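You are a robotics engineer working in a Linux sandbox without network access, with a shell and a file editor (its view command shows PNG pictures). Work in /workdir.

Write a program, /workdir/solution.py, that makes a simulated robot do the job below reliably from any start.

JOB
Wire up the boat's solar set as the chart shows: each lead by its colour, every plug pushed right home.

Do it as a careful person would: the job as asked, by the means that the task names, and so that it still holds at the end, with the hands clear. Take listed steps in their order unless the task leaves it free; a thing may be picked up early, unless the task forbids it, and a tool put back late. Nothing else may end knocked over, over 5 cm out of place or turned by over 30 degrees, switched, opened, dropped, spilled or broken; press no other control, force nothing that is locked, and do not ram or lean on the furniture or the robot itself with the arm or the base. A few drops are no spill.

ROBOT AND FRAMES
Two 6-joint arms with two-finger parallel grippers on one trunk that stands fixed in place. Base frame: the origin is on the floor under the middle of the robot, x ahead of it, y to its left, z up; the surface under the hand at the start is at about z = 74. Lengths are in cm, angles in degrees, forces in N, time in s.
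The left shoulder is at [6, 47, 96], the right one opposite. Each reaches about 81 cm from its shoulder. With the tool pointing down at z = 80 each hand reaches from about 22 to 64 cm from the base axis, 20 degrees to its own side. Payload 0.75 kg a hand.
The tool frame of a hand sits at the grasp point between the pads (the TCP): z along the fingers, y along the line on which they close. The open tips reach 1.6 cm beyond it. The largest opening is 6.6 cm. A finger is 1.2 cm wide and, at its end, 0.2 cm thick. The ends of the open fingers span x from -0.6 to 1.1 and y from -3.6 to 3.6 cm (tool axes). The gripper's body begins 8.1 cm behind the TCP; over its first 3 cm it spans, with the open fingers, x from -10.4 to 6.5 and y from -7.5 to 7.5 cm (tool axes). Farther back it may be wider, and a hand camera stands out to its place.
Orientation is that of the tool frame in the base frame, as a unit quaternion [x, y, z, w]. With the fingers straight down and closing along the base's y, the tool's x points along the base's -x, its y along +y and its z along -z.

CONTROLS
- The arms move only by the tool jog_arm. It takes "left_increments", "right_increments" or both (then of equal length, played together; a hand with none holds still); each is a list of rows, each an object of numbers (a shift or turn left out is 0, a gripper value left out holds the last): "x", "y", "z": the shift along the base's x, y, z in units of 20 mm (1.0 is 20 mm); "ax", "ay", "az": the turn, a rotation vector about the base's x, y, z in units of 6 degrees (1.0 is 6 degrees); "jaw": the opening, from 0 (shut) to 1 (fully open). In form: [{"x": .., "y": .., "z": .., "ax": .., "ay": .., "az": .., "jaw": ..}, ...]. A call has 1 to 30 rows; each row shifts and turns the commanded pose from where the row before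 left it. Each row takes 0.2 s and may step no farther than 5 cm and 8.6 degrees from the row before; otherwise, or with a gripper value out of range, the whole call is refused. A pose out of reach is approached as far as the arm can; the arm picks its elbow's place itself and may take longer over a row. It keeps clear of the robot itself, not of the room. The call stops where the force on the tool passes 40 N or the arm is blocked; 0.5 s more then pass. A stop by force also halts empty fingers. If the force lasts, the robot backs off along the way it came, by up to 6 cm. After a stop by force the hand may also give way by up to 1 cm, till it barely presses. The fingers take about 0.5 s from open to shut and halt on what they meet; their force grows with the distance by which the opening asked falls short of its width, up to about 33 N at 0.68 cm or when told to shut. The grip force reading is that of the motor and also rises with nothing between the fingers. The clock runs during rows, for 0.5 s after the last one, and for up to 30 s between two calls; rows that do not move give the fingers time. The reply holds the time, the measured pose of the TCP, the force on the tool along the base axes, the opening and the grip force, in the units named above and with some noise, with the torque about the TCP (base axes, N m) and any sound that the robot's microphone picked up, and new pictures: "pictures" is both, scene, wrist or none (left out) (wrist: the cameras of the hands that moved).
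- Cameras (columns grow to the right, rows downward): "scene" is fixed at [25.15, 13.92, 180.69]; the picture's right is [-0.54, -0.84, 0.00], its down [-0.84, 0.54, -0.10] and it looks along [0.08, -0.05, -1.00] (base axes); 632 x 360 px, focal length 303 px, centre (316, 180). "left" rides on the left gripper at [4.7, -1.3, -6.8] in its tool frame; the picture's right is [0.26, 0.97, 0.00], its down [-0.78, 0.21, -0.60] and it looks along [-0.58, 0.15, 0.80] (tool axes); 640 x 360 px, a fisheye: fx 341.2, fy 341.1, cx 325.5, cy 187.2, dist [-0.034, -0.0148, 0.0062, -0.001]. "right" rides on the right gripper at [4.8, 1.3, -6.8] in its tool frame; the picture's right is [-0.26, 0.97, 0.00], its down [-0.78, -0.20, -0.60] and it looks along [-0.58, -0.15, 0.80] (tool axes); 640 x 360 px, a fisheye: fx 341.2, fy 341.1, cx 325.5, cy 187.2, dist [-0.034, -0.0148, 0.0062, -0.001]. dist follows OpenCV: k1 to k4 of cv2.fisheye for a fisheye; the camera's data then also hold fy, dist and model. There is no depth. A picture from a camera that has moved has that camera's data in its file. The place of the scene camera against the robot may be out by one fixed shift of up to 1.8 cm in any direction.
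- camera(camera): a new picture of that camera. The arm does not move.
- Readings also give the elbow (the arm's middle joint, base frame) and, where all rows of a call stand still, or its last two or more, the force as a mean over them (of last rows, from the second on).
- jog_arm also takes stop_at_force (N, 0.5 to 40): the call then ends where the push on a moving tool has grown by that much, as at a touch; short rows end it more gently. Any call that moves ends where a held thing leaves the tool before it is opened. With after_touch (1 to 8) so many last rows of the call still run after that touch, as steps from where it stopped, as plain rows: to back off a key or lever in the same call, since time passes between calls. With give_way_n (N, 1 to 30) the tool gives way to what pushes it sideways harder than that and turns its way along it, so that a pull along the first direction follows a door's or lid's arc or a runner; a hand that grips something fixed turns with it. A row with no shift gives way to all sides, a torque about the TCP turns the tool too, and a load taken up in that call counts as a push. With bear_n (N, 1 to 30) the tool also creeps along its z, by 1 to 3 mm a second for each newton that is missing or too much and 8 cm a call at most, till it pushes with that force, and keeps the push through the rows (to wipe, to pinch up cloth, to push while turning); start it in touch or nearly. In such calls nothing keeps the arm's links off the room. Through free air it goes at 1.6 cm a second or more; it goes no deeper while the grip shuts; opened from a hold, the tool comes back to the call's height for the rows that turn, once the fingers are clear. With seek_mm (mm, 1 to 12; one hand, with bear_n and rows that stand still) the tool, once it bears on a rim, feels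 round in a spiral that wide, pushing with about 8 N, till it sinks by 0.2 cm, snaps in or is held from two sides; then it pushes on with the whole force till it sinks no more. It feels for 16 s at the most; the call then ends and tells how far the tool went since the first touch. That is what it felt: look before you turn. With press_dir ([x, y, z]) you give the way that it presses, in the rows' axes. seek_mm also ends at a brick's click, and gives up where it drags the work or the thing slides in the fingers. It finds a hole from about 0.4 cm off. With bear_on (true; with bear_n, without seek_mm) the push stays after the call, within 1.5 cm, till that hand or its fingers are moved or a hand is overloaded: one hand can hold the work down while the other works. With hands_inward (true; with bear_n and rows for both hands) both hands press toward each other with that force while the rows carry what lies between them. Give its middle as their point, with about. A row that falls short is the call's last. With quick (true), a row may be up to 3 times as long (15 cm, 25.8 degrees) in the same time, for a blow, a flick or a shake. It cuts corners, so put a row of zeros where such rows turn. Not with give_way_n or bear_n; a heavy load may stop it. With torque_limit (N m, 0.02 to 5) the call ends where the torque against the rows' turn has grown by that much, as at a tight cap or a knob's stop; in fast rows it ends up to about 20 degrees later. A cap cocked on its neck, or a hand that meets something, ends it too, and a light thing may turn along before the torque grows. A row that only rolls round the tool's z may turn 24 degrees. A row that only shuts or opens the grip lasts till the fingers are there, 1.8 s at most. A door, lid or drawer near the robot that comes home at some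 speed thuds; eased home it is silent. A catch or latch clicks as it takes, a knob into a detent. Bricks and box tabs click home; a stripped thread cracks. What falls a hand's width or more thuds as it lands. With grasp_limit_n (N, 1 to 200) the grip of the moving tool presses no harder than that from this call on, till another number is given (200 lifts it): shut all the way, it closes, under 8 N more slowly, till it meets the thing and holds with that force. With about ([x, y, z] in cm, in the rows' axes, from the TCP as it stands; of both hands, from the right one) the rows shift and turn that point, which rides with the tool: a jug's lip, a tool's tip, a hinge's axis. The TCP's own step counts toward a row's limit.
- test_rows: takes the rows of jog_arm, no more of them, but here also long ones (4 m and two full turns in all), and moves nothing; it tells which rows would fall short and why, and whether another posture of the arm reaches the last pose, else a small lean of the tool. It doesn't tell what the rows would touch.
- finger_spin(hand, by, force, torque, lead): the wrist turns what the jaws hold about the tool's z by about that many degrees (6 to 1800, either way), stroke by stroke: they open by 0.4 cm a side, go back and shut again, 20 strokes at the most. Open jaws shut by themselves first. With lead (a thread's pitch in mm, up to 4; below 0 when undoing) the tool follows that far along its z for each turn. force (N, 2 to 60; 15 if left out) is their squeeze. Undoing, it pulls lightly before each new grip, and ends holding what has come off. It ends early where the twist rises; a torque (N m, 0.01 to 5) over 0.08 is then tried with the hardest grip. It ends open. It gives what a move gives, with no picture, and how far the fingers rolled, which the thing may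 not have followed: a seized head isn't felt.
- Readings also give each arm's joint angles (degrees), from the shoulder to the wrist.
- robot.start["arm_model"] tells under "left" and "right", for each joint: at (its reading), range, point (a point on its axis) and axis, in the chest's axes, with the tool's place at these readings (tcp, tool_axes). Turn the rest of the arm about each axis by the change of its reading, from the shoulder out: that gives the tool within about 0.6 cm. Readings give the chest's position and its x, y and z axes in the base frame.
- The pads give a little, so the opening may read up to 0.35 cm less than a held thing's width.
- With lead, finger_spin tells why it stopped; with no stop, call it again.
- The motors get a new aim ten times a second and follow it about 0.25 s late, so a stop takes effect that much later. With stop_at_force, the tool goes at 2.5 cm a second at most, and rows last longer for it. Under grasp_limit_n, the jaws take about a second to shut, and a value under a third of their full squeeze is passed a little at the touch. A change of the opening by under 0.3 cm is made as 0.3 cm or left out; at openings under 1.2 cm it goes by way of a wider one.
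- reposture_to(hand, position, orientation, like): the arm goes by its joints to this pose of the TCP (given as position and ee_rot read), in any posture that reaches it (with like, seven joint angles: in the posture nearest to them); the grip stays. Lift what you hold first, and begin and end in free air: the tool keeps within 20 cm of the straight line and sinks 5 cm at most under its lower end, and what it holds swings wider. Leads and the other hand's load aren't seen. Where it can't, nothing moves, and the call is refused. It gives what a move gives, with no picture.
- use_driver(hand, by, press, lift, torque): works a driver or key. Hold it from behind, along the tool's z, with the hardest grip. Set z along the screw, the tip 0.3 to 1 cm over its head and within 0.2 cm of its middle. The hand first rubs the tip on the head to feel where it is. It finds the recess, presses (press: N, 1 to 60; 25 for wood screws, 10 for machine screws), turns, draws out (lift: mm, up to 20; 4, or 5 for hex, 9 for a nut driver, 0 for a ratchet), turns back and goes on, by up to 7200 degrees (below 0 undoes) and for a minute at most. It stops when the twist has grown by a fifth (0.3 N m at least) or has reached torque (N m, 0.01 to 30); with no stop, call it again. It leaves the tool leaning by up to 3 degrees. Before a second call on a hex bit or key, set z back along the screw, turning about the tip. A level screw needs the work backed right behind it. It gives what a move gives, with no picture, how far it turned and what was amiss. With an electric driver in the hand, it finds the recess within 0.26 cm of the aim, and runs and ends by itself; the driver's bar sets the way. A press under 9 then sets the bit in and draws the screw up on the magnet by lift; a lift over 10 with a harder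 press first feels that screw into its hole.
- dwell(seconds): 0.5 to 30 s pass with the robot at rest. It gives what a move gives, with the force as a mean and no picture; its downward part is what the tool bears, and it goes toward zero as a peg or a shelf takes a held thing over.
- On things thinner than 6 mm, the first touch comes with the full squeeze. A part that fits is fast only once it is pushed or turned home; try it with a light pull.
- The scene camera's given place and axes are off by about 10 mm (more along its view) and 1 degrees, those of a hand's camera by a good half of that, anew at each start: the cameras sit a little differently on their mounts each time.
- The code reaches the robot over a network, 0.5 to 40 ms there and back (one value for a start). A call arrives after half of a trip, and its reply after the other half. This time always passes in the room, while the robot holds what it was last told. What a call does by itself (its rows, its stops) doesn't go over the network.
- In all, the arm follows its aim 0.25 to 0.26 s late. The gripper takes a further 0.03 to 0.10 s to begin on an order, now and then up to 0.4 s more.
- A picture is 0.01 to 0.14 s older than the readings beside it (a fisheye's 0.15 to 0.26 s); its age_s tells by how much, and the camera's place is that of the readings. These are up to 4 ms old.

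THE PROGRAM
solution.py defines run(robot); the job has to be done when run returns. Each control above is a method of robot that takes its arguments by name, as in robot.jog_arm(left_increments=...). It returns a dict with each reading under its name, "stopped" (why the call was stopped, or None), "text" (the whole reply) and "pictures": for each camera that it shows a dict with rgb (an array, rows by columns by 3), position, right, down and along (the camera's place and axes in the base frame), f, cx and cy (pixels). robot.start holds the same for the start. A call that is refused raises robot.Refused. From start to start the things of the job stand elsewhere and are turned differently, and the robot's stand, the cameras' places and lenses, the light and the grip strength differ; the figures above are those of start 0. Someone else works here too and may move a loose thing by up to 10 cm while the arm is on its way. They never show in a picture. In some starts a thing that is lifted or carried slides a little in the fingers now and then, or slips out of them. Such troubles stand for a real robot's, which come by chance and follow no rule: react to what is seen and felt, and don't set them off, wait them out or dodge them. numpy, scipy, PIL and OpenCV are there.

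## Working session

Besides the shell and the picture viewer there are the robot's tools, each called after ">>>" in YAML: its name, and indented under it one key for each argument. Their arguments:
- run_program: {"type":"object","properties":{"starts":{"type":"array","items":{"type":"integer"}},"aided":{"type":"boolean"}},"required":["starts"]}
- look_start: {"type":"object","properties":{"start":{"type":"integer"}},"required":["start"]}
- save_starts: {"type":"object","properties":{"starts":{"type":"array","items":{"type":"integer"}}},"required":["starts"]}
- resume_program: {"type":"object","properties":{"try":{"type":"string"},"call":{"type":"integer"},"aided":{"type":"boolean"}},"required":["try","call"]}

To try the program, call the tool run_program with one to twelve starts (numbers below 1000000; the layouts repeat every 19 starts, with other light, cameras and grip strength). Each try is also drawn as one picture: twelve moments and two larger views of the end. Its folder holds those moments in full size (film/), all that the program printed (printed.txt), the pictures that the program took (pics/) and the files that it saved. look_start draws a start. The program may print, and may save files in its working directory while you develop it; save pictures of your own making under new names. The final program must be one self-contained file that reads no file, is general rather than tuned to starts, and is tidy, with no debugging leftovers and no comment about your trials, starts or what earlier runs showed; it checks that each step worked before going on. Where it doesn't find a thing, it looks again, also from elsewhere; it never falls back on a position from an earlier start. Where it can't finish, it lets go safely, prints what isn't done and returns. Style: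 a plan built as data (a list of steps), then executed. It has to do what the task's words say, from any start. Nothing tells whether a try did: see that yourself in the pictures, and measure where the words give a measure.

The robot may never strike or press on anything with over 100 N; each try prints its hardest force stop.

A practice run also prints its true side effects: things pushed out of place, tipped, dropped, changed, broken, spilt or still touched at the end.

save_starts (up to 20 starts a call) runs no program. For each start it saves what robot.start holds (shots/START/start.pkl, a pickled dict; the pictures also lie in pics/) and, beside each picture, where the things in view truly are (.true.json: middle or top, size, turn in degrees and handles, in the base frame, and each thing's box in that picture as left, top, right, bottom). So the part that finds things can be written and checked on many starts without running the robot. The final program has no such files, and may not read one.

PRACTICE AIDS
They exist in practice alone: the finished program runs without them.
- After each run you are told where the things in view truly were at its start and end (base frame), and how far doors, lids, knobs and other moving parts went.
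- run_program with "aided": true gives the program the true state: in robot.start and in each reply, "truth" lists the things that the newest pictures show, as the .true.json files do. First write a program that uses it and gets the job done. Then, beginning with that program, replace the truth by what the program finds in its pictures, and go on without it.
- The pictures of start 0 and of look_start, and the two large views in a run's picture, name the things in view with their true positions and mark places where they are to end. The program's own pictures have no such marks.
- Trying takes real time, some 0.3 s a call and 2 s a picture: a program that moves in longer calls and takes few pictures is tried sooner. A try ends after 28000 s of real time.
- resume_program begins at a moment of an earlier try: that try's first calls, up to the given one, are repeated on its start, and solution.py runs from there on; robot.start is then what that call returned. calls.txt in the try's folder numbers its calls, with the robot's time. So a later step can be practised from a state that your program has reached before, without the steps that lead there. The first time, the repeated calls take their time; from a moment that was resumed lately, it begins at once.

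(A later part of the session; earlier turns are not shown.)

```bash
cd /workdir; ls; ls dev; wc dev/main.py; cat solution.py; sed -n 1,330p dev/main.py
```

```text
dev
pics
runs
shots
solution.py
start0
v
__pycache__
arm.py
ba.py
base.py
blk.py
cam.py
cols.py
dq.py
faces.py
fric.py
fric2.py
j5.py
kin.py
main.py
mont.py
old
ortho.py
plugfit.py
pluggeo.py
pluggeo2.py
prof.py
replay.py
rings0.py
sfm.py
show.py
side.py
stiff.py
summ.py
t_cal.py
t_det.py
t_grip.py
t_held.py
t_held2.py
t_held3.py
t_plug.py
tips0.py
tips1.py
top.py
wrap.py
 1013  5735 48979 dev/main.py
import sys; sys.path.insert(0,'/workdir/dev'); from wrap import run
"""Wire up the boat's solar set: five leads, ten plugs, each pushed in till it clicks.

Lengths are in cm. The rings printed round the sockets and the hands' own fingertips serve to
calibrate joints and hand cameras; all moves are planned in the frame that this gives.
"""
from collections import namedtuple
from itertools import combinations, permutations, product

import cv2
import numpy as np
from scipy.optimize import least_squares
from scipy.spatial.transform import Rotation

# The sockets: how far left of the controller's middle, a light (1) or dark (-1) ring, the device's height.
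Socket = namedtuple("Socket", "left shade height")
SOCKETS = {
    "solar panel OUT": Socket(30.25, 1, 7.3),
    "battery pack OUT": Socket(19.0, 1, 10.4),
    "controller PANEL": Socket(8.3, -1, 7.8),
    "controller BATTERY": Socket(2.8, -1, 7.8),
    "controller LOAD A": Socket(-2.8, -1, 7.8),
    "controller LOAD B": Socket(-8.3, -1, 7.8),
    "aerator POWER": Socket(-17.0, -1, 7.8),
    "fish finder POWER": Socket(-26.0, 1, 7.8),
    "fish finder SONAR": Socket(-31.6, 1, 7.8),
    "transducer SIGNAL": Socket(-41.7, 1, 7.8),
}

# The leads: the chart's two sockets, the pin's length, and the tint against the table
# (log red over green, log yellow over blue).
Lead = namedtuple("Lead", "sockets pin tint")
LEADS = {
    "yellow": Lead(("solar panel OUT", "controller PANEL"), 1.0, (0.13, 1.25)),
    "red": Lead(("battery pack OUT", "controller BATTERY"), 1.0, (1.05, 0.5)),
    "green": Lead(("controller LOAD A", "aerator POWER"), 1.0, (-0.6, 0.1)),
    "blue": Lead(("controller LOAD B", "fish finder POWER"), 1.0, (-0.4, -0.95)),
    "grey": Lead(("fish finder SONAR", "transducer SIGNAL"), 3.0, (-0.07, -0.19)),
}
COLOUR_OF = {name: colour for colour, lead in LEADS.items() for name in lead.sockets}
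PARTNER = {one: other for lead in LEADS.values() for one, other in permutations(lead.sockets)}

TABLE = 74.0
SOCKET_LEVEL = TABLE + 4.48
RING = 0.96                            # radius of the ring round a socket
BODY = np.array([1.49, 0.74, 0.74])    # half sizes of a plug's body; its pin points along x
BODY_ROUNDING = 0.27
RESTING = TABLE + BODY[2]              # height of the middle of a plug that lies on the table
FINGERTIP = np.array([1.0, 0.0, 1.6])  # rear corner of a finger's end, tool frame
FINGER_FRONT = np.linspace([0, 0, 1.6], [-2.55, 0, -4.4], 25)    # its front edge, which flares
PITCH = 25.0                           # the fingers lean forward: more reach, and the socket in view
FULL_OPENING = 6.6
EASY_POSTURE = np.radians([0, 10, 90, 0, 60, 0])
SLACK = np.radians([0.28, 0.68, 0.45, 0.05, 0.05, 0.05])    # lag of each joint by its friction
STIFFNESS = np.degrees([1.5, 4.6, 3.6, 1.0, 2.5, 0.3])      # N m per radian
# Likely errors of an arm: six joint zeros, then its camera's shift and turn on the mount.
ERROR_SPREAD = np.r_[np.radians([1, 1, 1, 3, 3, 3]), [0.6] * 3, np.radians([0.7] * 3)]
UP = np.array([0.0, 0.0, 1.0])

Pose = namedtuple("Pose", "p R")


class Trouble(Exception):
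    """A step has not worked out."""


# ---------------------------------------------------------------- geometry

def turn(vector):
    vector = np.asarray(vector, float)
    return Rotation.from_rotvec(vector.reshape(-1, 3)).as_matrix().reshape(vector.shape + (3,))


def turn_vector(matrix):
    return Rotation.from_matrix(matrix).as_rotvec()


def angle_between(first, second):
    return np.degrees(np.linalg.norm(turn_vector(first @ second.T)))


def unit(vectors):
    return vectors / np.linalg.norm(vectors, axis=-1, keepdims=True)


def compose(outer, inner):
    return Pose(outer.p + outer.R @ inner.p, outer.R @ inner.R)


def inverse(pose):
    return Pose(-pose.R.T @ pose.p, pose.R.T)


def shifted(pose, shift):
    return Pose(pose.p + shift, pose.R)


def distance(first, second):
    return np.linalg.norm(first.p - second.p)


def level(heading):
    return turn(np.radians(heading) * UP)


def heading_of(pose):
    return np.degrees(np.arctan2(pose.R[1, 0], pose.R[0, 0]))


def tool_axes(heading, pitch):
    """Fingers down, leaning forward by pitch, closing across the heading."""
    return level(heading) @ turn([0, np.radians(180 - pitch), 0])


# ---------------------------------------------------------------- arms

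class Chain:
    """Kinematics of one arm."""
    JOINTS = [0, 1, 3, 4, 5, 6]

    def __init__(self, start, side):
        model = start["arm_model"][side]
        origin, axes = np.array(start["chest position"]), np.array(start["chest axes"])
        self.zero = np.radians(model["at"])[self.JOINTS]
        self.limits = np.radians(model["range"])[self.JOINTS]
        self.points = np.array(model["point"])[self.JOINTS] @ axes + origin
        self.axes = unit(np.array(model["axis"])[self.JOINTS] @ axes)
        self.tool = Pose(np.array(model["tcp"]) @ axes + origin,
                         Rotation.from_matrix((np.array(model["tool_axes"]) @ axes).T).as_matrix())

    def links(self, q):
        """Shift and turn of each link, for one posture or for rows of them."""
        p, R = np.zeros(3), np.eye(3)
        for point, step in zip(self.points, np.moveaxis(turn(self.axes * (q - self.zero)[..., None]), -3, 0)):
            p, R = p + R @ point - R @ step @ point, R @ step
            yield Pose(p, R)

    def pose(self, q):
        *_, last = self.links(q)
        return compose(last, self.tool)

    def jacobian(self, q):
        links = list(self.links(q))
        tcp = compose(links[-1], self.tool).p
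        axes = np.array([link.R @ axis for link, axis in zip(links, self.axes)])
        points = np.array([link.p + link.R @ point for link, point in zip(links, self.points)])
        return np.vstack([np.cross(axes, tcp - points).T, axes.T])

    def solve(self, goal, q):
        weight = np.repeat([1.0, 20.0], 3)
        for _ in range(40):
            now = self.pose(q)
            miss = weight * np.r_[goal.p - now.p, turn_vector(goal.R @ now.R.T)]
            if np.abs(miss).max() < 1e-3:
                break
            J = weight[:, None] * self.jacobian(q)
            q = q + np.clip(np.linalg.solve(J.T @ J + 0.1 * np.eye(6), J.T @ miss), -0.3, 0.3)
        return q


class Arm:
    """One arm with its camera. Commands make up for the joints' errors, friction and sag."""

    def __init__(self, robot, side):
        self.robot, self.side = robot, side
        self.sign = 1 if side == "left" else -1
        self.chain = Chain(robot.start, side)
        self.errors = np.zeros(12)
        self.lag, self.sag = np.zeros(6), np.zeros(6)
        self.read(robot.start)
        self.aim, self.shut = self.q.copy(), False
        picture = robot.start["pictures"].get(side) or robot.camera(camera=side)["pictures"][side]
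        self.lens = Lens(picture)
        axes = Rotation.from_matrix(np.array([picture[k] for k in ("right", "down", "along")]).T)
        self.mount = compose(inverse(self.chain.pose(self.q)), Pose(np.array(picture["position"]), axes.as_matrix()))
        self.fingertips = None

    def read(self, reply):
        self.reply = reply
        position, rotation, angles, self.opening, force = (
            reply[f"{self.side}_{name}"] for name in ("position", "ee_rot", "joint angles", "opening", "force"))
        self.force = np.array(force)
        self.q = self.chain.solve(Pose(np.array(position), Rotation.from_quat(rotation).as_matrix()),
                                  np.radians(angles)[Chain.JOINTS])

    @property
    def pose(self):
        return self.chain.pose(self.q + self.errors[:6])

    def posture(self, pose, near):
        return self.chain.solve(pose, near + self.errors[:6]) - self.errors[:6]

    def camera_in_tool(self, errors):
        return Pose(self.mount.p + errors[6:9], turn(errors[9:]) @ self.mount.R)

    def camera(self, q, errors):
        return compose(self.chain.pose(q + errors[:6]), self.camera_in_tool(errors))

    def strain(self, pose):
        """0 for an easy pose; it grows near the end of the reach, a straight wrist or a joint's stop."""
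        wrist = compose(inverse(self.chain.tool), Pose(self.chain.points[4], np.eye(3)))
        stretch = np.linalg.norm(compose(pose, wrist).p - self.chain.points[1])
        if stretch > 59:
            return 3 * (stretch - 54.5)
        q = self.posture(pose, EASY_POSTURE)
        bend = np.degrees(q[4]) * np.cos(q[3])
        room = np.degrees(np.minimum(q - self.chain.limits[:, 0], self.chain.limits[:, 1] - q)).min()
        return max(stretch - 54.5, 0) + max(17 - bend, 0) / 2.5 + max(10 - room, 0)

    def send(self, aims, opening=None):
        """Command these joint aims in turn; tell why the arm stopped short, if it did."""
        rows, last = [], self.chain.pose(self.aim)
        for aim in aims:
            pose = self.chain.pose(aim)
            step = np.r_[(pose.p - last.p) / 2, np.degrees(turn_vector(pose.R @ last.R.T)) / 6]
            parts = int(max(np.linalg.norm(step[:3]) / 2.2, np.linalg.norm(step[3:]) / 1.3)) + 1
            row = dict(zip(("x", "y", "z", "ax", "ay", "az"), map(float, step / parts)))
            if opening is not None:
                row["jaw"], self.shut = float(opening / FULL_OPENING), opening == 0
            rows += [row] * parts
            last = pose
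        self.aim = aims[-1]
        for first in range(0, len(rows), 30):
            self.read(self.robot.jog_arm(**{f"{self.side}_increments": rows[first:first + 30]}))
            if self.reply["stopped"] or "out of reach" in self.reply["text"]:
                self.aim, self.lag = self.q.copy(), np.zeros(6)
                return self.reply["stopped"] or "a pose is out of reach"
        return None

    def move(self, *poses, step=3.0, rest=0, opening=None):
        """Go through the poses in straight lines, step cm to a row, and rest for so many rows."""
        aims, q, last = [], self.q, self.pose
        for pose in poses:
            shift, swing = pose.p - last.p, turn_vector(pose.R @ last.R.T)
            count = int(max(np.linalg.norm(shift) / step, np.degrees(np.linalg.norm(swing)) / 6)) + 1
            for share in np.arange(1, count + 1) / count:
                after = self.posture(Pose(last.p + share * shift, turn(share * swing) @ last.R), q)
                self.lag = np.where(np.abs(after - q) > np.radians(0.03), np.sign(after - q) * SLACK, self.lag)
                q = after
                aims.append(q + self.lag + self.sag)
            last = pose
        stopped = self.send(aims + aims[-1:] * rest, opening)
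        if stopped:
            raise Trouble(stopped)
        self.sag = self.aim - self.q - self.lag

    def press(self, pose, point, direction, force):
        """Aim at the pose, and beyond it by as much as the joints yield to a push at the point."""
        q = self.posture(pose, self.q)
        J = self.chain.jacobian(q + self.errors[:6])
        self.lag = np.sign(np.linalg.solve(J, np.r_[direction, 0, 0, 0])) * SLACK
        load = np.r_[direction, np.cross(pose.R @ point, direction)] * force / 100
        return self.send([q + self.lag + self.sag + J.T @ load / STIFFNESS] * 2)

    def set_opening(self, opening):
        self.send([self.aim] * 4, opening)

    def look(self):
        return View(self, self.robot.camera(camera=self.side)["pictures"][self.side]["rgb"])


# ---------------------------------------------------------------- pictures

class Lens:
    """A fisheye."""

    def __init__(self, picture):
        self.focus = np.array([picture["f"], picture["fy"]])
        self.centre = np.array([picture["cx"], picture["cy"]])
        self.bending = [*picture["dist"][::-1], 1.0]

    def pixels(self, points):
        radius = np.hypot(points[..., 0], points[..., 1]) + 1e-9
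        angle = np.minimum(np.arctan2(radius, points[..., 2]), 1.5)
        scale = angle * np.polyval(self.bending, angle ** 2) / radius
        return points[..., :2] * scale[..., None] * self.focus + self.centre

    def rays(self, pixels):
        flat = (pixels - self.centre) / self.focus
        angle = radius = np.linalg.norm(flat, axis=-1, keepdims=True) + 1e-9
        for _ in range(8):
            angle = radius / np.polyval(self.bending, angle ** 2)
        return np.concatenate([flat * np.sin(angle) / radius, np.cos(angle)], -1)


def sample(image, pixels, outside=np.nan):
    grid = pixels.reshape(len(pixels), -1, 2).astype(np.float32)
    values = cv2.remap(image, grid, None, cv2.INTER_LINEAR, borderValue=(outside,) * 3)
    return values.reshape(pixels.shape[:-1] + image.shape[2:])


def peaks(score, least, apart):
    """Columns and rows of the local maxima, the best first."""
    rows, columns = np.nonzero((score >= cv2.dilate(score, np.ones((apart, apart)))) & (score > least))
    return np.c_[columns, rows][np.argsort(-score[rows, columns])]


class View:
    """A hand camera's picture with the posture that it was taken in."""

    def __init__(self, arm, rgb):
        self.arm, self.lens, self.q = arm, arm.lens, arm.q
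        self.rgb = np.asarray(rgb, np.float32)
        self.light = np.log(self.rgb[..., :2].mean(2) + 15)

    def likeness(self, colour):
        """For each pixel, from 0 to 1, how much it looks like this lead."""
        red, green, blue = cv2.split(self.rgb)
        green = np.where(green > 248, np.maximum(green, 1.2 * blue), green)    # overexposed table
        red = np.where(red > 248, np.maximum(red, 1.13 * green), red)
        r, g, b = np.log([red + 8, green + 8, blue + 8])
        tint = cv2.GaussianBlur(np.dstack([r - g, (r + g) / 2 - b]), (0, 0), 0.7)
        bright = np.max([red, green, blue], 0)
        floor = np.s_[:len(bright) // 3]    # the camera hangs upside down
        table = np.percentile(bright[floor], 70)
        tint -= np.median(tint[floor][bright[floor] > 0.7 * table], 0)
        wanted = np.array(LEADS[colour].tint)
        along = tint @ wanted / (wanted @ wanted)
        across = np.abs(tint @ [wanted[1], -wanted[0]]) / (wanted @ wanted)
        match = np.clip(np.minimum(along - 0.7 * across - 0.15, 2.6 - along) / 0.45, 0, 1)
        darkest = 0.22 if colour == "grey" else 0.1    # shadows and the fingers are tinted grey too
        return np.float32(match * np.clip((bright / table - darkest) / 0.12, 0, 1))

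    @property
    def camera(self):
        return self.arm.camera(self.q, self.arm.errors)

    def pixels(self, points):
        camera = self.camera
        return self.lens.pixels((points - camera.p) @ camera.R)
```

```bash
cd /workdir; sed -n 330,680p dev/main.py
```

```text
    def on_plane(self, pixels, point, normal):
        camera = self.camera
        rays = self.lens.rays(pixels) @ camera.R.T
        return camera.p + rays * ((point - camera.p) @ normal / (rays @ normal))[..., None]


def find_rings(view, face, width, height, shade, least):
    """Pixels of socket rings within so much of the face's origin, in its y-z plane."""
    scale = 12
    across, up = np.meshgrid(*(np.arange(-int(scale * (h + 1.2)), int(scale * (h + 1.2)) + 1) / scale
                               for h in (width, height)))
    points = face.p + across[..., None] * face.R[:, 1] + up[..., None] * face.R[:, 2]
    patch = cv2.GaussianBlur(sample(view.light, view.pixels(points)), (5, 5), 0.8)
    slopes = np.nan_to_num(np.gradient(patch))
    slopes /= np.hypot(*slopes) + 0.012
    offsets = np.mgrid[-14:15, -14:15] / scale
    radius = np.hypot(*offsets) + 1e-9
    rim = np.exp(-((radius - RING) / 0.08) ** 2)
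    score = sum(cv2.filter2D(slope, -1, -shade * offset / radius * rim / rim.sum(), borderType=cv2.BORDER_CONSTANT)
                for slope, offset in zip(slopes, offsets))
    found = (fit_ring(view, Pose(points[row, column], face.R), shade) for column, row in peaks(score, least, 25))
    return [pixel for pixel in found if pixel is not None]


def fit_ring(view, guess, shade):
    """The pixel of a ring's centre, from the part of its rim that shows; None for no ring."""
    angles = np.linspace(0, 2 * np.pi, 48, endpoint=False)
    spokes = np.cos(angles)[:, None] * guess.R[:, 1] + np.sin(angles)[:, None] * guess.R[:, 2]
    radii = RING + np.linspace(-0.3, 0.3, 31)
    profiles = sample(view.rgb[..., :2].mean(2), view.pixels(guess.p + radii[:, None] * spokes[:, None]))
    drop = np.nan_to_num(shade * (profiles[:, :-4] - profiles[:, 4:]))
    near = np.abs(np.arange(drop.shape[1]) - drop.argmax(1)[:, None]) <= 5
    weights = np.maximum(drop - 0.6 * drop.max(1, keepdims=True), 0) * near + 1e-9
    rim = weights @ radii[2:-2] / weights.sum(1)
    terms = np.c_[np.cos(angles), np.sin(angles), np.ones(48)]
    clear = drop.max(1) > max(0.3 * np.percentile(drop.max(1), 70), 3)
    circle = np.array([0, 0, RING])
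    for tolerance in (0.2, 0.1, 0.06, 0.04, 0.03, 0.03):
        trust = clear / (1 + ((rim - terms @ circle) / tolerance) ** 2) ** 2
        circle = np.linalg.solve(terms.T * trust @ terms + 0.01 * np.eye(3), terms.T * trust @ rim + [0, 0, 0.01 * RING])
    if np.mean(clear & (np.abs(rim - terms @ circle) < 0.05)) < 0.55 or abs(circle[2] - RING) > 0.12:
        return None
    return view.pixels(guess.p + guess.R[:, 1:] @ circle[:2])


def outline(plug, eye):
    """Points and outward normals of a plug body's outline, seen from the eye."""
    eye = (eye - plug.p) @ plug.R
    core = BODY - BODY_ROUNDING
    points, normals = [], []
    for along, sides in ((0, [1, 2]), (1, [0, 2]), (2, [0, 1])):
        for signs in ((-1, -1), (-1, 1), (1, -1), (1, 1)):
            if np.sum(signs * eye[sides] > BODY[sides]) == 1:
                edge = np.zeros((7 if along else 14, 3))
                edge[:, along] = np.linspace(-core[along], core[along], len(edge))
                edge[:, sides] = signs * core[sides]
                normal = unit(np.cross(np.eye(3)[along], edge - eye))
                normal *= np.sign(normal[:, sides] @ signs)[:, None]
                points.append(edge + BODY_ROUNDING * normal)
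                normals.append(normal)
    points, normals = np.vstack(points), np.vstack(normals)
    tail = np.outer(np.linspace(-BODY[0], -4, 12), [1, 0, 0])
    clear = np.linalg.norm(np.cross(unit(points - eye)[:, None], tail - eye), axis=2).min(1) > 0.45
    return plug.p + points[clear] @ plug.R.T, normals[clear] @ plug.R.T


def fit_plug(view, likeness, guess, spread):
    """Lay a plug's outline on the picture, from a guess that is good to the spread (cm and degrees
    along the plug's axes). Gives its pose and the share of the outline that the picture bears out."""
    camera, plug = view.camera, guess
    scale = view.lens.focus[0] / np.linalg.norm(guess.p - camera.p)
    firmness = np.diag(np.r_[spread[:3], np.radians(spread[3:])] ** -2.0)
    for reach in np.maximum(scale * np.array([0.4, 0.4, 0.3, 0.2, 0.15, 0.1, 0.1]), 3):
        points, normals = outline(plug, camera.p)
        pixels = view.pixels(points)
        outward = unit(view.pixels(points + 0.01 * normals) - pixels)
        steps = np.arange(-reach - 1, reach + 1.1, 0.5)
        lines = pixels[:, None] + steps[:, None] * outward[:, None]
        like, shades = sample(likeness, lines), sample(view.rgb, lines)
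        drop = np.nan_to_num(like[:, :-4] - like[:, 4:])
        near = np.abs(np.arange(drop.shape[1]) - drop.argmax(1)[:, None]) <= 3
        change = np.nan_to_num(((shades[:, :-4] - shades[:, 4:]) ** 2).sum(2)) * near
        weights = np.maximum(change - 0.4 * change.max(1, keepdims=True), 0) + 1e-9
        off = weights @ steps[2:-2] / weights.sum(1)
        clear = drop.max(1) > 0.2
        trust = clear / (1 + (off / (reach / 4)) ** 2)
        J = scale * np.c_[normals @ guess.R, np.cross(points - plug.p, normals) @ guess.R]
        back = np.r_[(guess.p - plug.p) @ guess.R, turn_vector(guess.R @ plug.R.T) @ guess.R]
        step = np.linalg.solve(J.T * trust @ J + firmness, J.T * trust @ off + firmness @ back)
        plug = Pose(plug.p + guess.R @ step[:3], turn(guess.R @ step[3:]) @ plug.R)
    return plug, np.mean(clear & (np.abs(off) < max(1.2, 0.05 * scale)))


def find_plugs(view, colour, row):
    """The plugs of this colour that lie on the table, each with its support in the picture."""
    likeness, scale = view.likeness(colour), 8
    ground = np.dstack(np.meshgrid(np.arange(0, 45, 1 / scale), np.arange(-35, 35, 1 / scale), 0.0))
    ground += np.r_[view.camera.p[:2], RESTING]
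    footprint = np.nan_to_num(np.min([sample(likeness, view.pixels(ground + height * UP)) for height in (-0.5, 0.5)], 0))
    footprint[(row.gap(ground) < 0.3) | (np.abs(ground[..., 1]) > 64)] = 0
    cells = np.dstack(np.meshgrid(*[np.arange(-22, 23) / scale] * 2))
    headings, scores = np.arange(-90, 90, 10), []
    for heading in headings:
        beyond = (np.abs(cells @ level(heading)[:2, :2]) - BODY[:2]).max(2)
        inside, around = beyond < -0.1, (beyond > 0.2) & (beyond < 0.7)
        scores.append(cv2.filter2D(footprint, -1, inside / inside.sum() - around / around.sum()))

    def shown(points):
        return np.nan_to_num(sample(likeness, view.pixels(points)), nan=0.5) * (row.gap(points) > 2.5)
    plugs = []
    for column, line in peaks(np.max(scores, 0), 0.4, 2 * scale + 1)[:4]:
        heading = headings[np.argmax([score[line, column] for score in scores])]
        plug, support = fit_plug(view, likeness, Pose(ground[line, column], level(heading)), [1, 1, 0.05, 1, 1, 15])
        fan = np.array([level(a)[:, 0] for a in np.arange(-40, 41, 1.5)]) @ plug.R.T
        fan = (LEADS[colour].pin + np.arange(2.4, 5, 0.3))[:, None, None] * fan
        cable = [shown(plug.p - 0.45 * UP + way * fan).max(1).mean() for way in (1, -1)]
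        if cable[0] > cable[1] + 0.8 * plug.R[0, 0]:
            plug = Pose(plug.p, plug.R @ level(180))
        sleeve = shown(plug.p - np.outer(np.linspace(1.9, 2.7, 5), plug.R[:, 0]))
        note('found', plug, support, sleeve.mean(), cable)
        if support > 0.5 and sleeve.mean() > 0.4 and all(distance(plug, other) > 1.4 for other, _ in plugs):
            plugs.append((plug, support))
    return plugs


def find_fingertips(views):
    """Pixels of the two open fingers' rear corners: the fingers alone stay dark in all views."""
    arm = views[0].arm
    image = cv2.GaussianBlur(np.max([view.rgb.max(2) for view in views], 0), (0, 0), 0.7)
    corners = []
    for side in (-1, 1):
        edge = FINGERTIP + [[0, side * FULL_OPENING / 2, 0], [0, side * (FULL_OPENING / 2 + 1), -1]]
        tip, behind = arm.lens.pixels((edge - arm.mount.p) @ arm.mount.R)
        left, top = np.maximum(tip - 65, 0).astype(int)
        window = image[top:top + 130, left:left + 130]
        dark, bright = np.percentile(window, [2, 75])
        _, labels, stats, _ = cv2.connectedComponentsWithStats(np.uint8(window < 0.7 * dark + 0.3 * bright))
        finger = np.argwhere(labels == 1 + stats[1:, cv2.CC_STAT_AREA].argmax())[:, ::-1] + [left, top]
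        corner = np.float32([[finger[(finger @ (tip - behind)).argmax()]]])
        corners.append(cv2.cornerSubPix(image, corner, (6, 6), (1, 1), (3, 30, 0.01))[0, 0])
    return np.array(corners)


# ---------------------------------------------------------------- calibration

class Row:
    """The devices' common front, fitted together with the arms' errors to all rings seen."""

    def __init__(self, arms):
        self.arms = arms
        self.place = None    # x, y and heading of the controller's front
        self.sightings = {arm: [] for arm in arms}

    def socket(self, name, place=None):
        """A socket's mouth, with x pointing into it."""
        x, y, heading = self.place if place is None else place
        axes = level(heading)
        return Pose(np.array([x, y, SOCKET_LEVEL]) + SOCKETS[name].left * axes[:, 1], axes)

    def gap(self, points):
        """How far in front of the devices these points are."""
        face = self.socket("controller BATTERY")
        return (face.p - points) @ face.R[:, 0]

    def recognise(self, views):
        """Search one arm's views for the pattern of the sockets, wherever the row may stand."""
        rings = []
        for view in views:
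            for shade in (1, -1):
                pixels = []
                for ahead in np.arange(12.0, 42.0, 3.0):
                    face = Pose(np.r_[view.camera.p[:2] + [ahead, 0], SOCKET_LEVEL], np.eye(3))
                    for pixel in find_rings(view, face, 30, 3.5, shade, 0.55):
                        if all(np.linalg.norm(pixel - other) > 5 for other in pixels):
                            pixels.append(pixel)
                rings += [(view, shade, pixel) for pixel in pixels]
        if not rings:
            return False
        spots = np.array([view.on_plane(pixel, SOCKET_LEVEL * UP, UP)[:2] for view, _, pixel in rings])
        offsets, shades, _ = np.array(list(SOCKETS.values())).T
        alike = np.array([shade for _, shade, _ in rings])[:, None] == shades
        best = (0,)
        for heading in np.arange(-20, 21, 2.0):
            axes = level(heading)[:2, :2]
            origins = (spots @ axes)[:, None] - offsets[:, None] * [0, 1]
            for origin in origins[alike]:
                match = alike * np.maximum(1 - (((origins - origin) / [3.5, 2.5]) ** 2).sum(2), 0)
                if match.max(1).sum() > best[0]:
                    best = (match.max(1).sum(), match, np.r_[axes @ origin, heading])
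        _, match, place = best
        named = [(view.q, list(SOCKETS)[row.argmax()], pixel) for (view, _, pixel), row in zip(rings, match) if row.any()]
        if len({SOCKETS[name].shade for _, name, _ in named}) < 2 or len({name for _, name, _ in named}) < 4:
            return False
        self.place = place if self.place is None else self.place
        self.sightings[views[0].arm] = named
        self.adjust()
        return True

    def observe(self, view, names):
        """Look for these sockets' rings where they should be, and learn from those found."""
        found = {}
        for name in names:
            socket = self.socket(name)
            if unit(socket.p - view.camera.p) @ socket.R[:, 0] > 0.45:
                for pixel in find_rings(view, socket, 0.8, 0.8, SOCKETS[name].shade, 0.4)[:1]:
                    found[name] = pixel
                    self.sightings[view.arm].append((view.q, name, pixel))
        if found:
            self.adjust()
        return found

    def misses(self, arm, errors, place):
        """What this arm's rings and fingertips are off by, in units of their likely error."""
        misses = [errors / ERROR_SPREAD]
        if arm.fingertips is not None:
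            camera = arm.camera_in_tool(errors)
            tips = FINGERTIP + np.outer([-0.5, 0.5], [0, FULL_OPENING, 0])
            misses.append((arm.lens.pixels((tips - camera.p) @ camera.R) - arm.fingertips).ravel() / 0.5)
        if self.sightings[arm]:
            postures, names, pixels = zip(*self.sightings[arm])
            cameras = arm.camera(np.array(postures), errors)
            mouths = {name: self.socket(name, place).p for name in set(names)}
            points = np.einsum("ni,nij->nj", [mouths[name] for name in names] - cameras.p, cameras.R)
            spread = np.hypot(0.5, 20 / np.linalg.norm(points, axis=1, keepdims=True))
            off = (arm.lens.pixels(points) - pixels) / spread
            misses.append((off / (1 + (off ** 2).sum(1, keepdims=True) / 9) ** 0.3).ravel())
        return np.concatenate(misses)

    def adjust(self):
        def misses(values):
            return np.concatenate([self.misses(arm, errors, values[:3])
                                   for arm, errors in zip(self.arms, values[3:].reshape(-1, 12))])
        guess = np.concatenate([self.place] + [arm.errors for arm in self.arms])
        values = least_squares(misses, guess, x_scale=np.r_[1, 1, 1, ERROR_SPREAD, ERROR_SPREAD], ftol=1e-4).x
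        self.place = values[:3]
        for arm, errors in zip(self.arms, values[3:].reshape(-1, 12)):
            arm.errors = errors


# ---------------------------------------------------------------- grips

# The arm, how far its fingers lean forward and sideways, and how much higher than usual they take hold.
Grip = namedtuple("Grip", "arm pitch roll rise")


def holding(pitch):
    """A plug's pose in the tool's frame when it is gripped as meant."""
    axes = tool_axes(0, pitch)
    corner = [np.interp(pitch, [11, PITCH], [-0.75, -0.25]), 0, -0.54]
    return inverse(Pose(corner - axes @ FINGERTIP, axes))


def rolled(pose, roll):
    return Pose(pose.p, pose.R @ turn([np.radians(roll), 0, 0]))


def grasp_pose(plug, grip):
    """The tool round a plug that lies on the table, its fingertips just clear of the top."""
    height = RESTING + grip.rise + 0.9 * np.sin(np.radians(abs(grip.roll)))
    lying = Pose(np.r_[plug.p[:2], height], level(heading_of(plug)))
    return compose(rolled(lying, grip.roll), inverse(holding(grip.pitch)))


def drawn_back(tool, along, backward=0.0):
    """The tool drawn back along its fingers, and backward on the level."""
    return shifted(tool, -along * tool.R[:, 2] - backward * unit(np.cross(tool.R[:, 1], UP)))


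def viewpoint(grasp):
    return drawn_back(grasp, 6.5, 2.5)


def seated_pose(socket, roll=0.0):
    return rolled(shifted(socket, -BODY[0] * socket.R[:, 0]), roll)


def closeness(points, plug):
    """1 where one of the points is right over the plug, falling to 0 as all are well aside."""
    return np.exp(-((np.reshape(points, (-1, 3)) - plug.p)[:, :2] ** 2).sum(1) / 9).max(initial=0)


# ---------------------------------------------------------------- the job

class Job:
    def __init__(self, robot):
        self.arms = [Arm(robot, "left"), Arm(robot, "right")]
        self.row = Row(self.arms)
        self.loose = {colour: [] for colour in LEADS}    # plugs last seen on the table
        self.filled = set()
        self.working = None

    # -------- getting about

    def park(self, arm):
        here = arm.pose
        arm.move(shifted(here, max(90 - here.p[2], 0) * UP),
                 Pose(np.array([32, arm.sign * 44, 98]), tool_axes(0, 10)), step=4, opening=FULL_OPENING)

    def use(self, arm):
        if self.working not in (arm, None):
            self.park(self.working)
        self.working = arm

    def travel(self, arm, goal, **how):
        """Over the cables and the plugs in their sockets to a pose, and come to rest there."""
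        self.use(arm)
        here = arm.pose
        if np.linalg.norm((goal.p - here.p)[:2]) > 4:
            height = max(83.5, min(here.p[2], goal.p[2]))
            arm.move(*(shifted(pose, max(height - pose.p[2], 0) * UP) for pose in (here, goal)), **how)
        arm.move(goal, rest=2, **how)

    def before_row(self, gap, left, height):
        """The place so far in front of the devices and to the left of the controller's middle."""
        axes = level(self.row.place[2])
        return Pose(np.r_[self.row.place[:2], height] + axes @ [-gap, left, 0], axes)

    def look(self, arm):
        view = arm.look()
        rings = self.row.observe(view, [name for name in SOCKETS if name not in self.filled])
        return view, rings

    # -------- finding things

    def survey(self):
        """Find the row of sockets and the plugs, calibrating each arm on the way."""
        for arm in self.arms:
            self.park(arm)
        for arm in self.arms:
            self.use(arm)
            views = []
            for x, y, z, pitch in ((31, 37, 94, 12), (29, 23, 94, 10), (30, 8, 94, 12),
                                   (30, 2, 94, 25), (38, 16, 92, 25), (38, 30, 92, 25), (28, 44, 96, 30)):
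                arm.move(Pose(np.array([x, arm.sign * y, z]), tool_axes(0, pitch)), rest=3)
                views.append(arm.look())
                if len(views) >= 3:
                    arm.fingertips = find_fingertips(views)
                    if self.row.recognise(views):
                        break
            else:
                raise Trouble("the sockets are not to be seen")
            for view in views:
                self.row.observe(view, SOCKETS)
            for offset, heading in ((11, -15), (29, 10)):
                spot = self.before_row(14, arm.sign * offset - 3, 85)
                self.travel(arm, Pose(spot.p, tool_axes(arm.sign * heading, PITCH)))
                views.append(self.look(arm)[0])
            for colour in LEADS:
                self.note_plugs(colour, [one for view in views for one in find_plugs(view, colour, self.row)])
```

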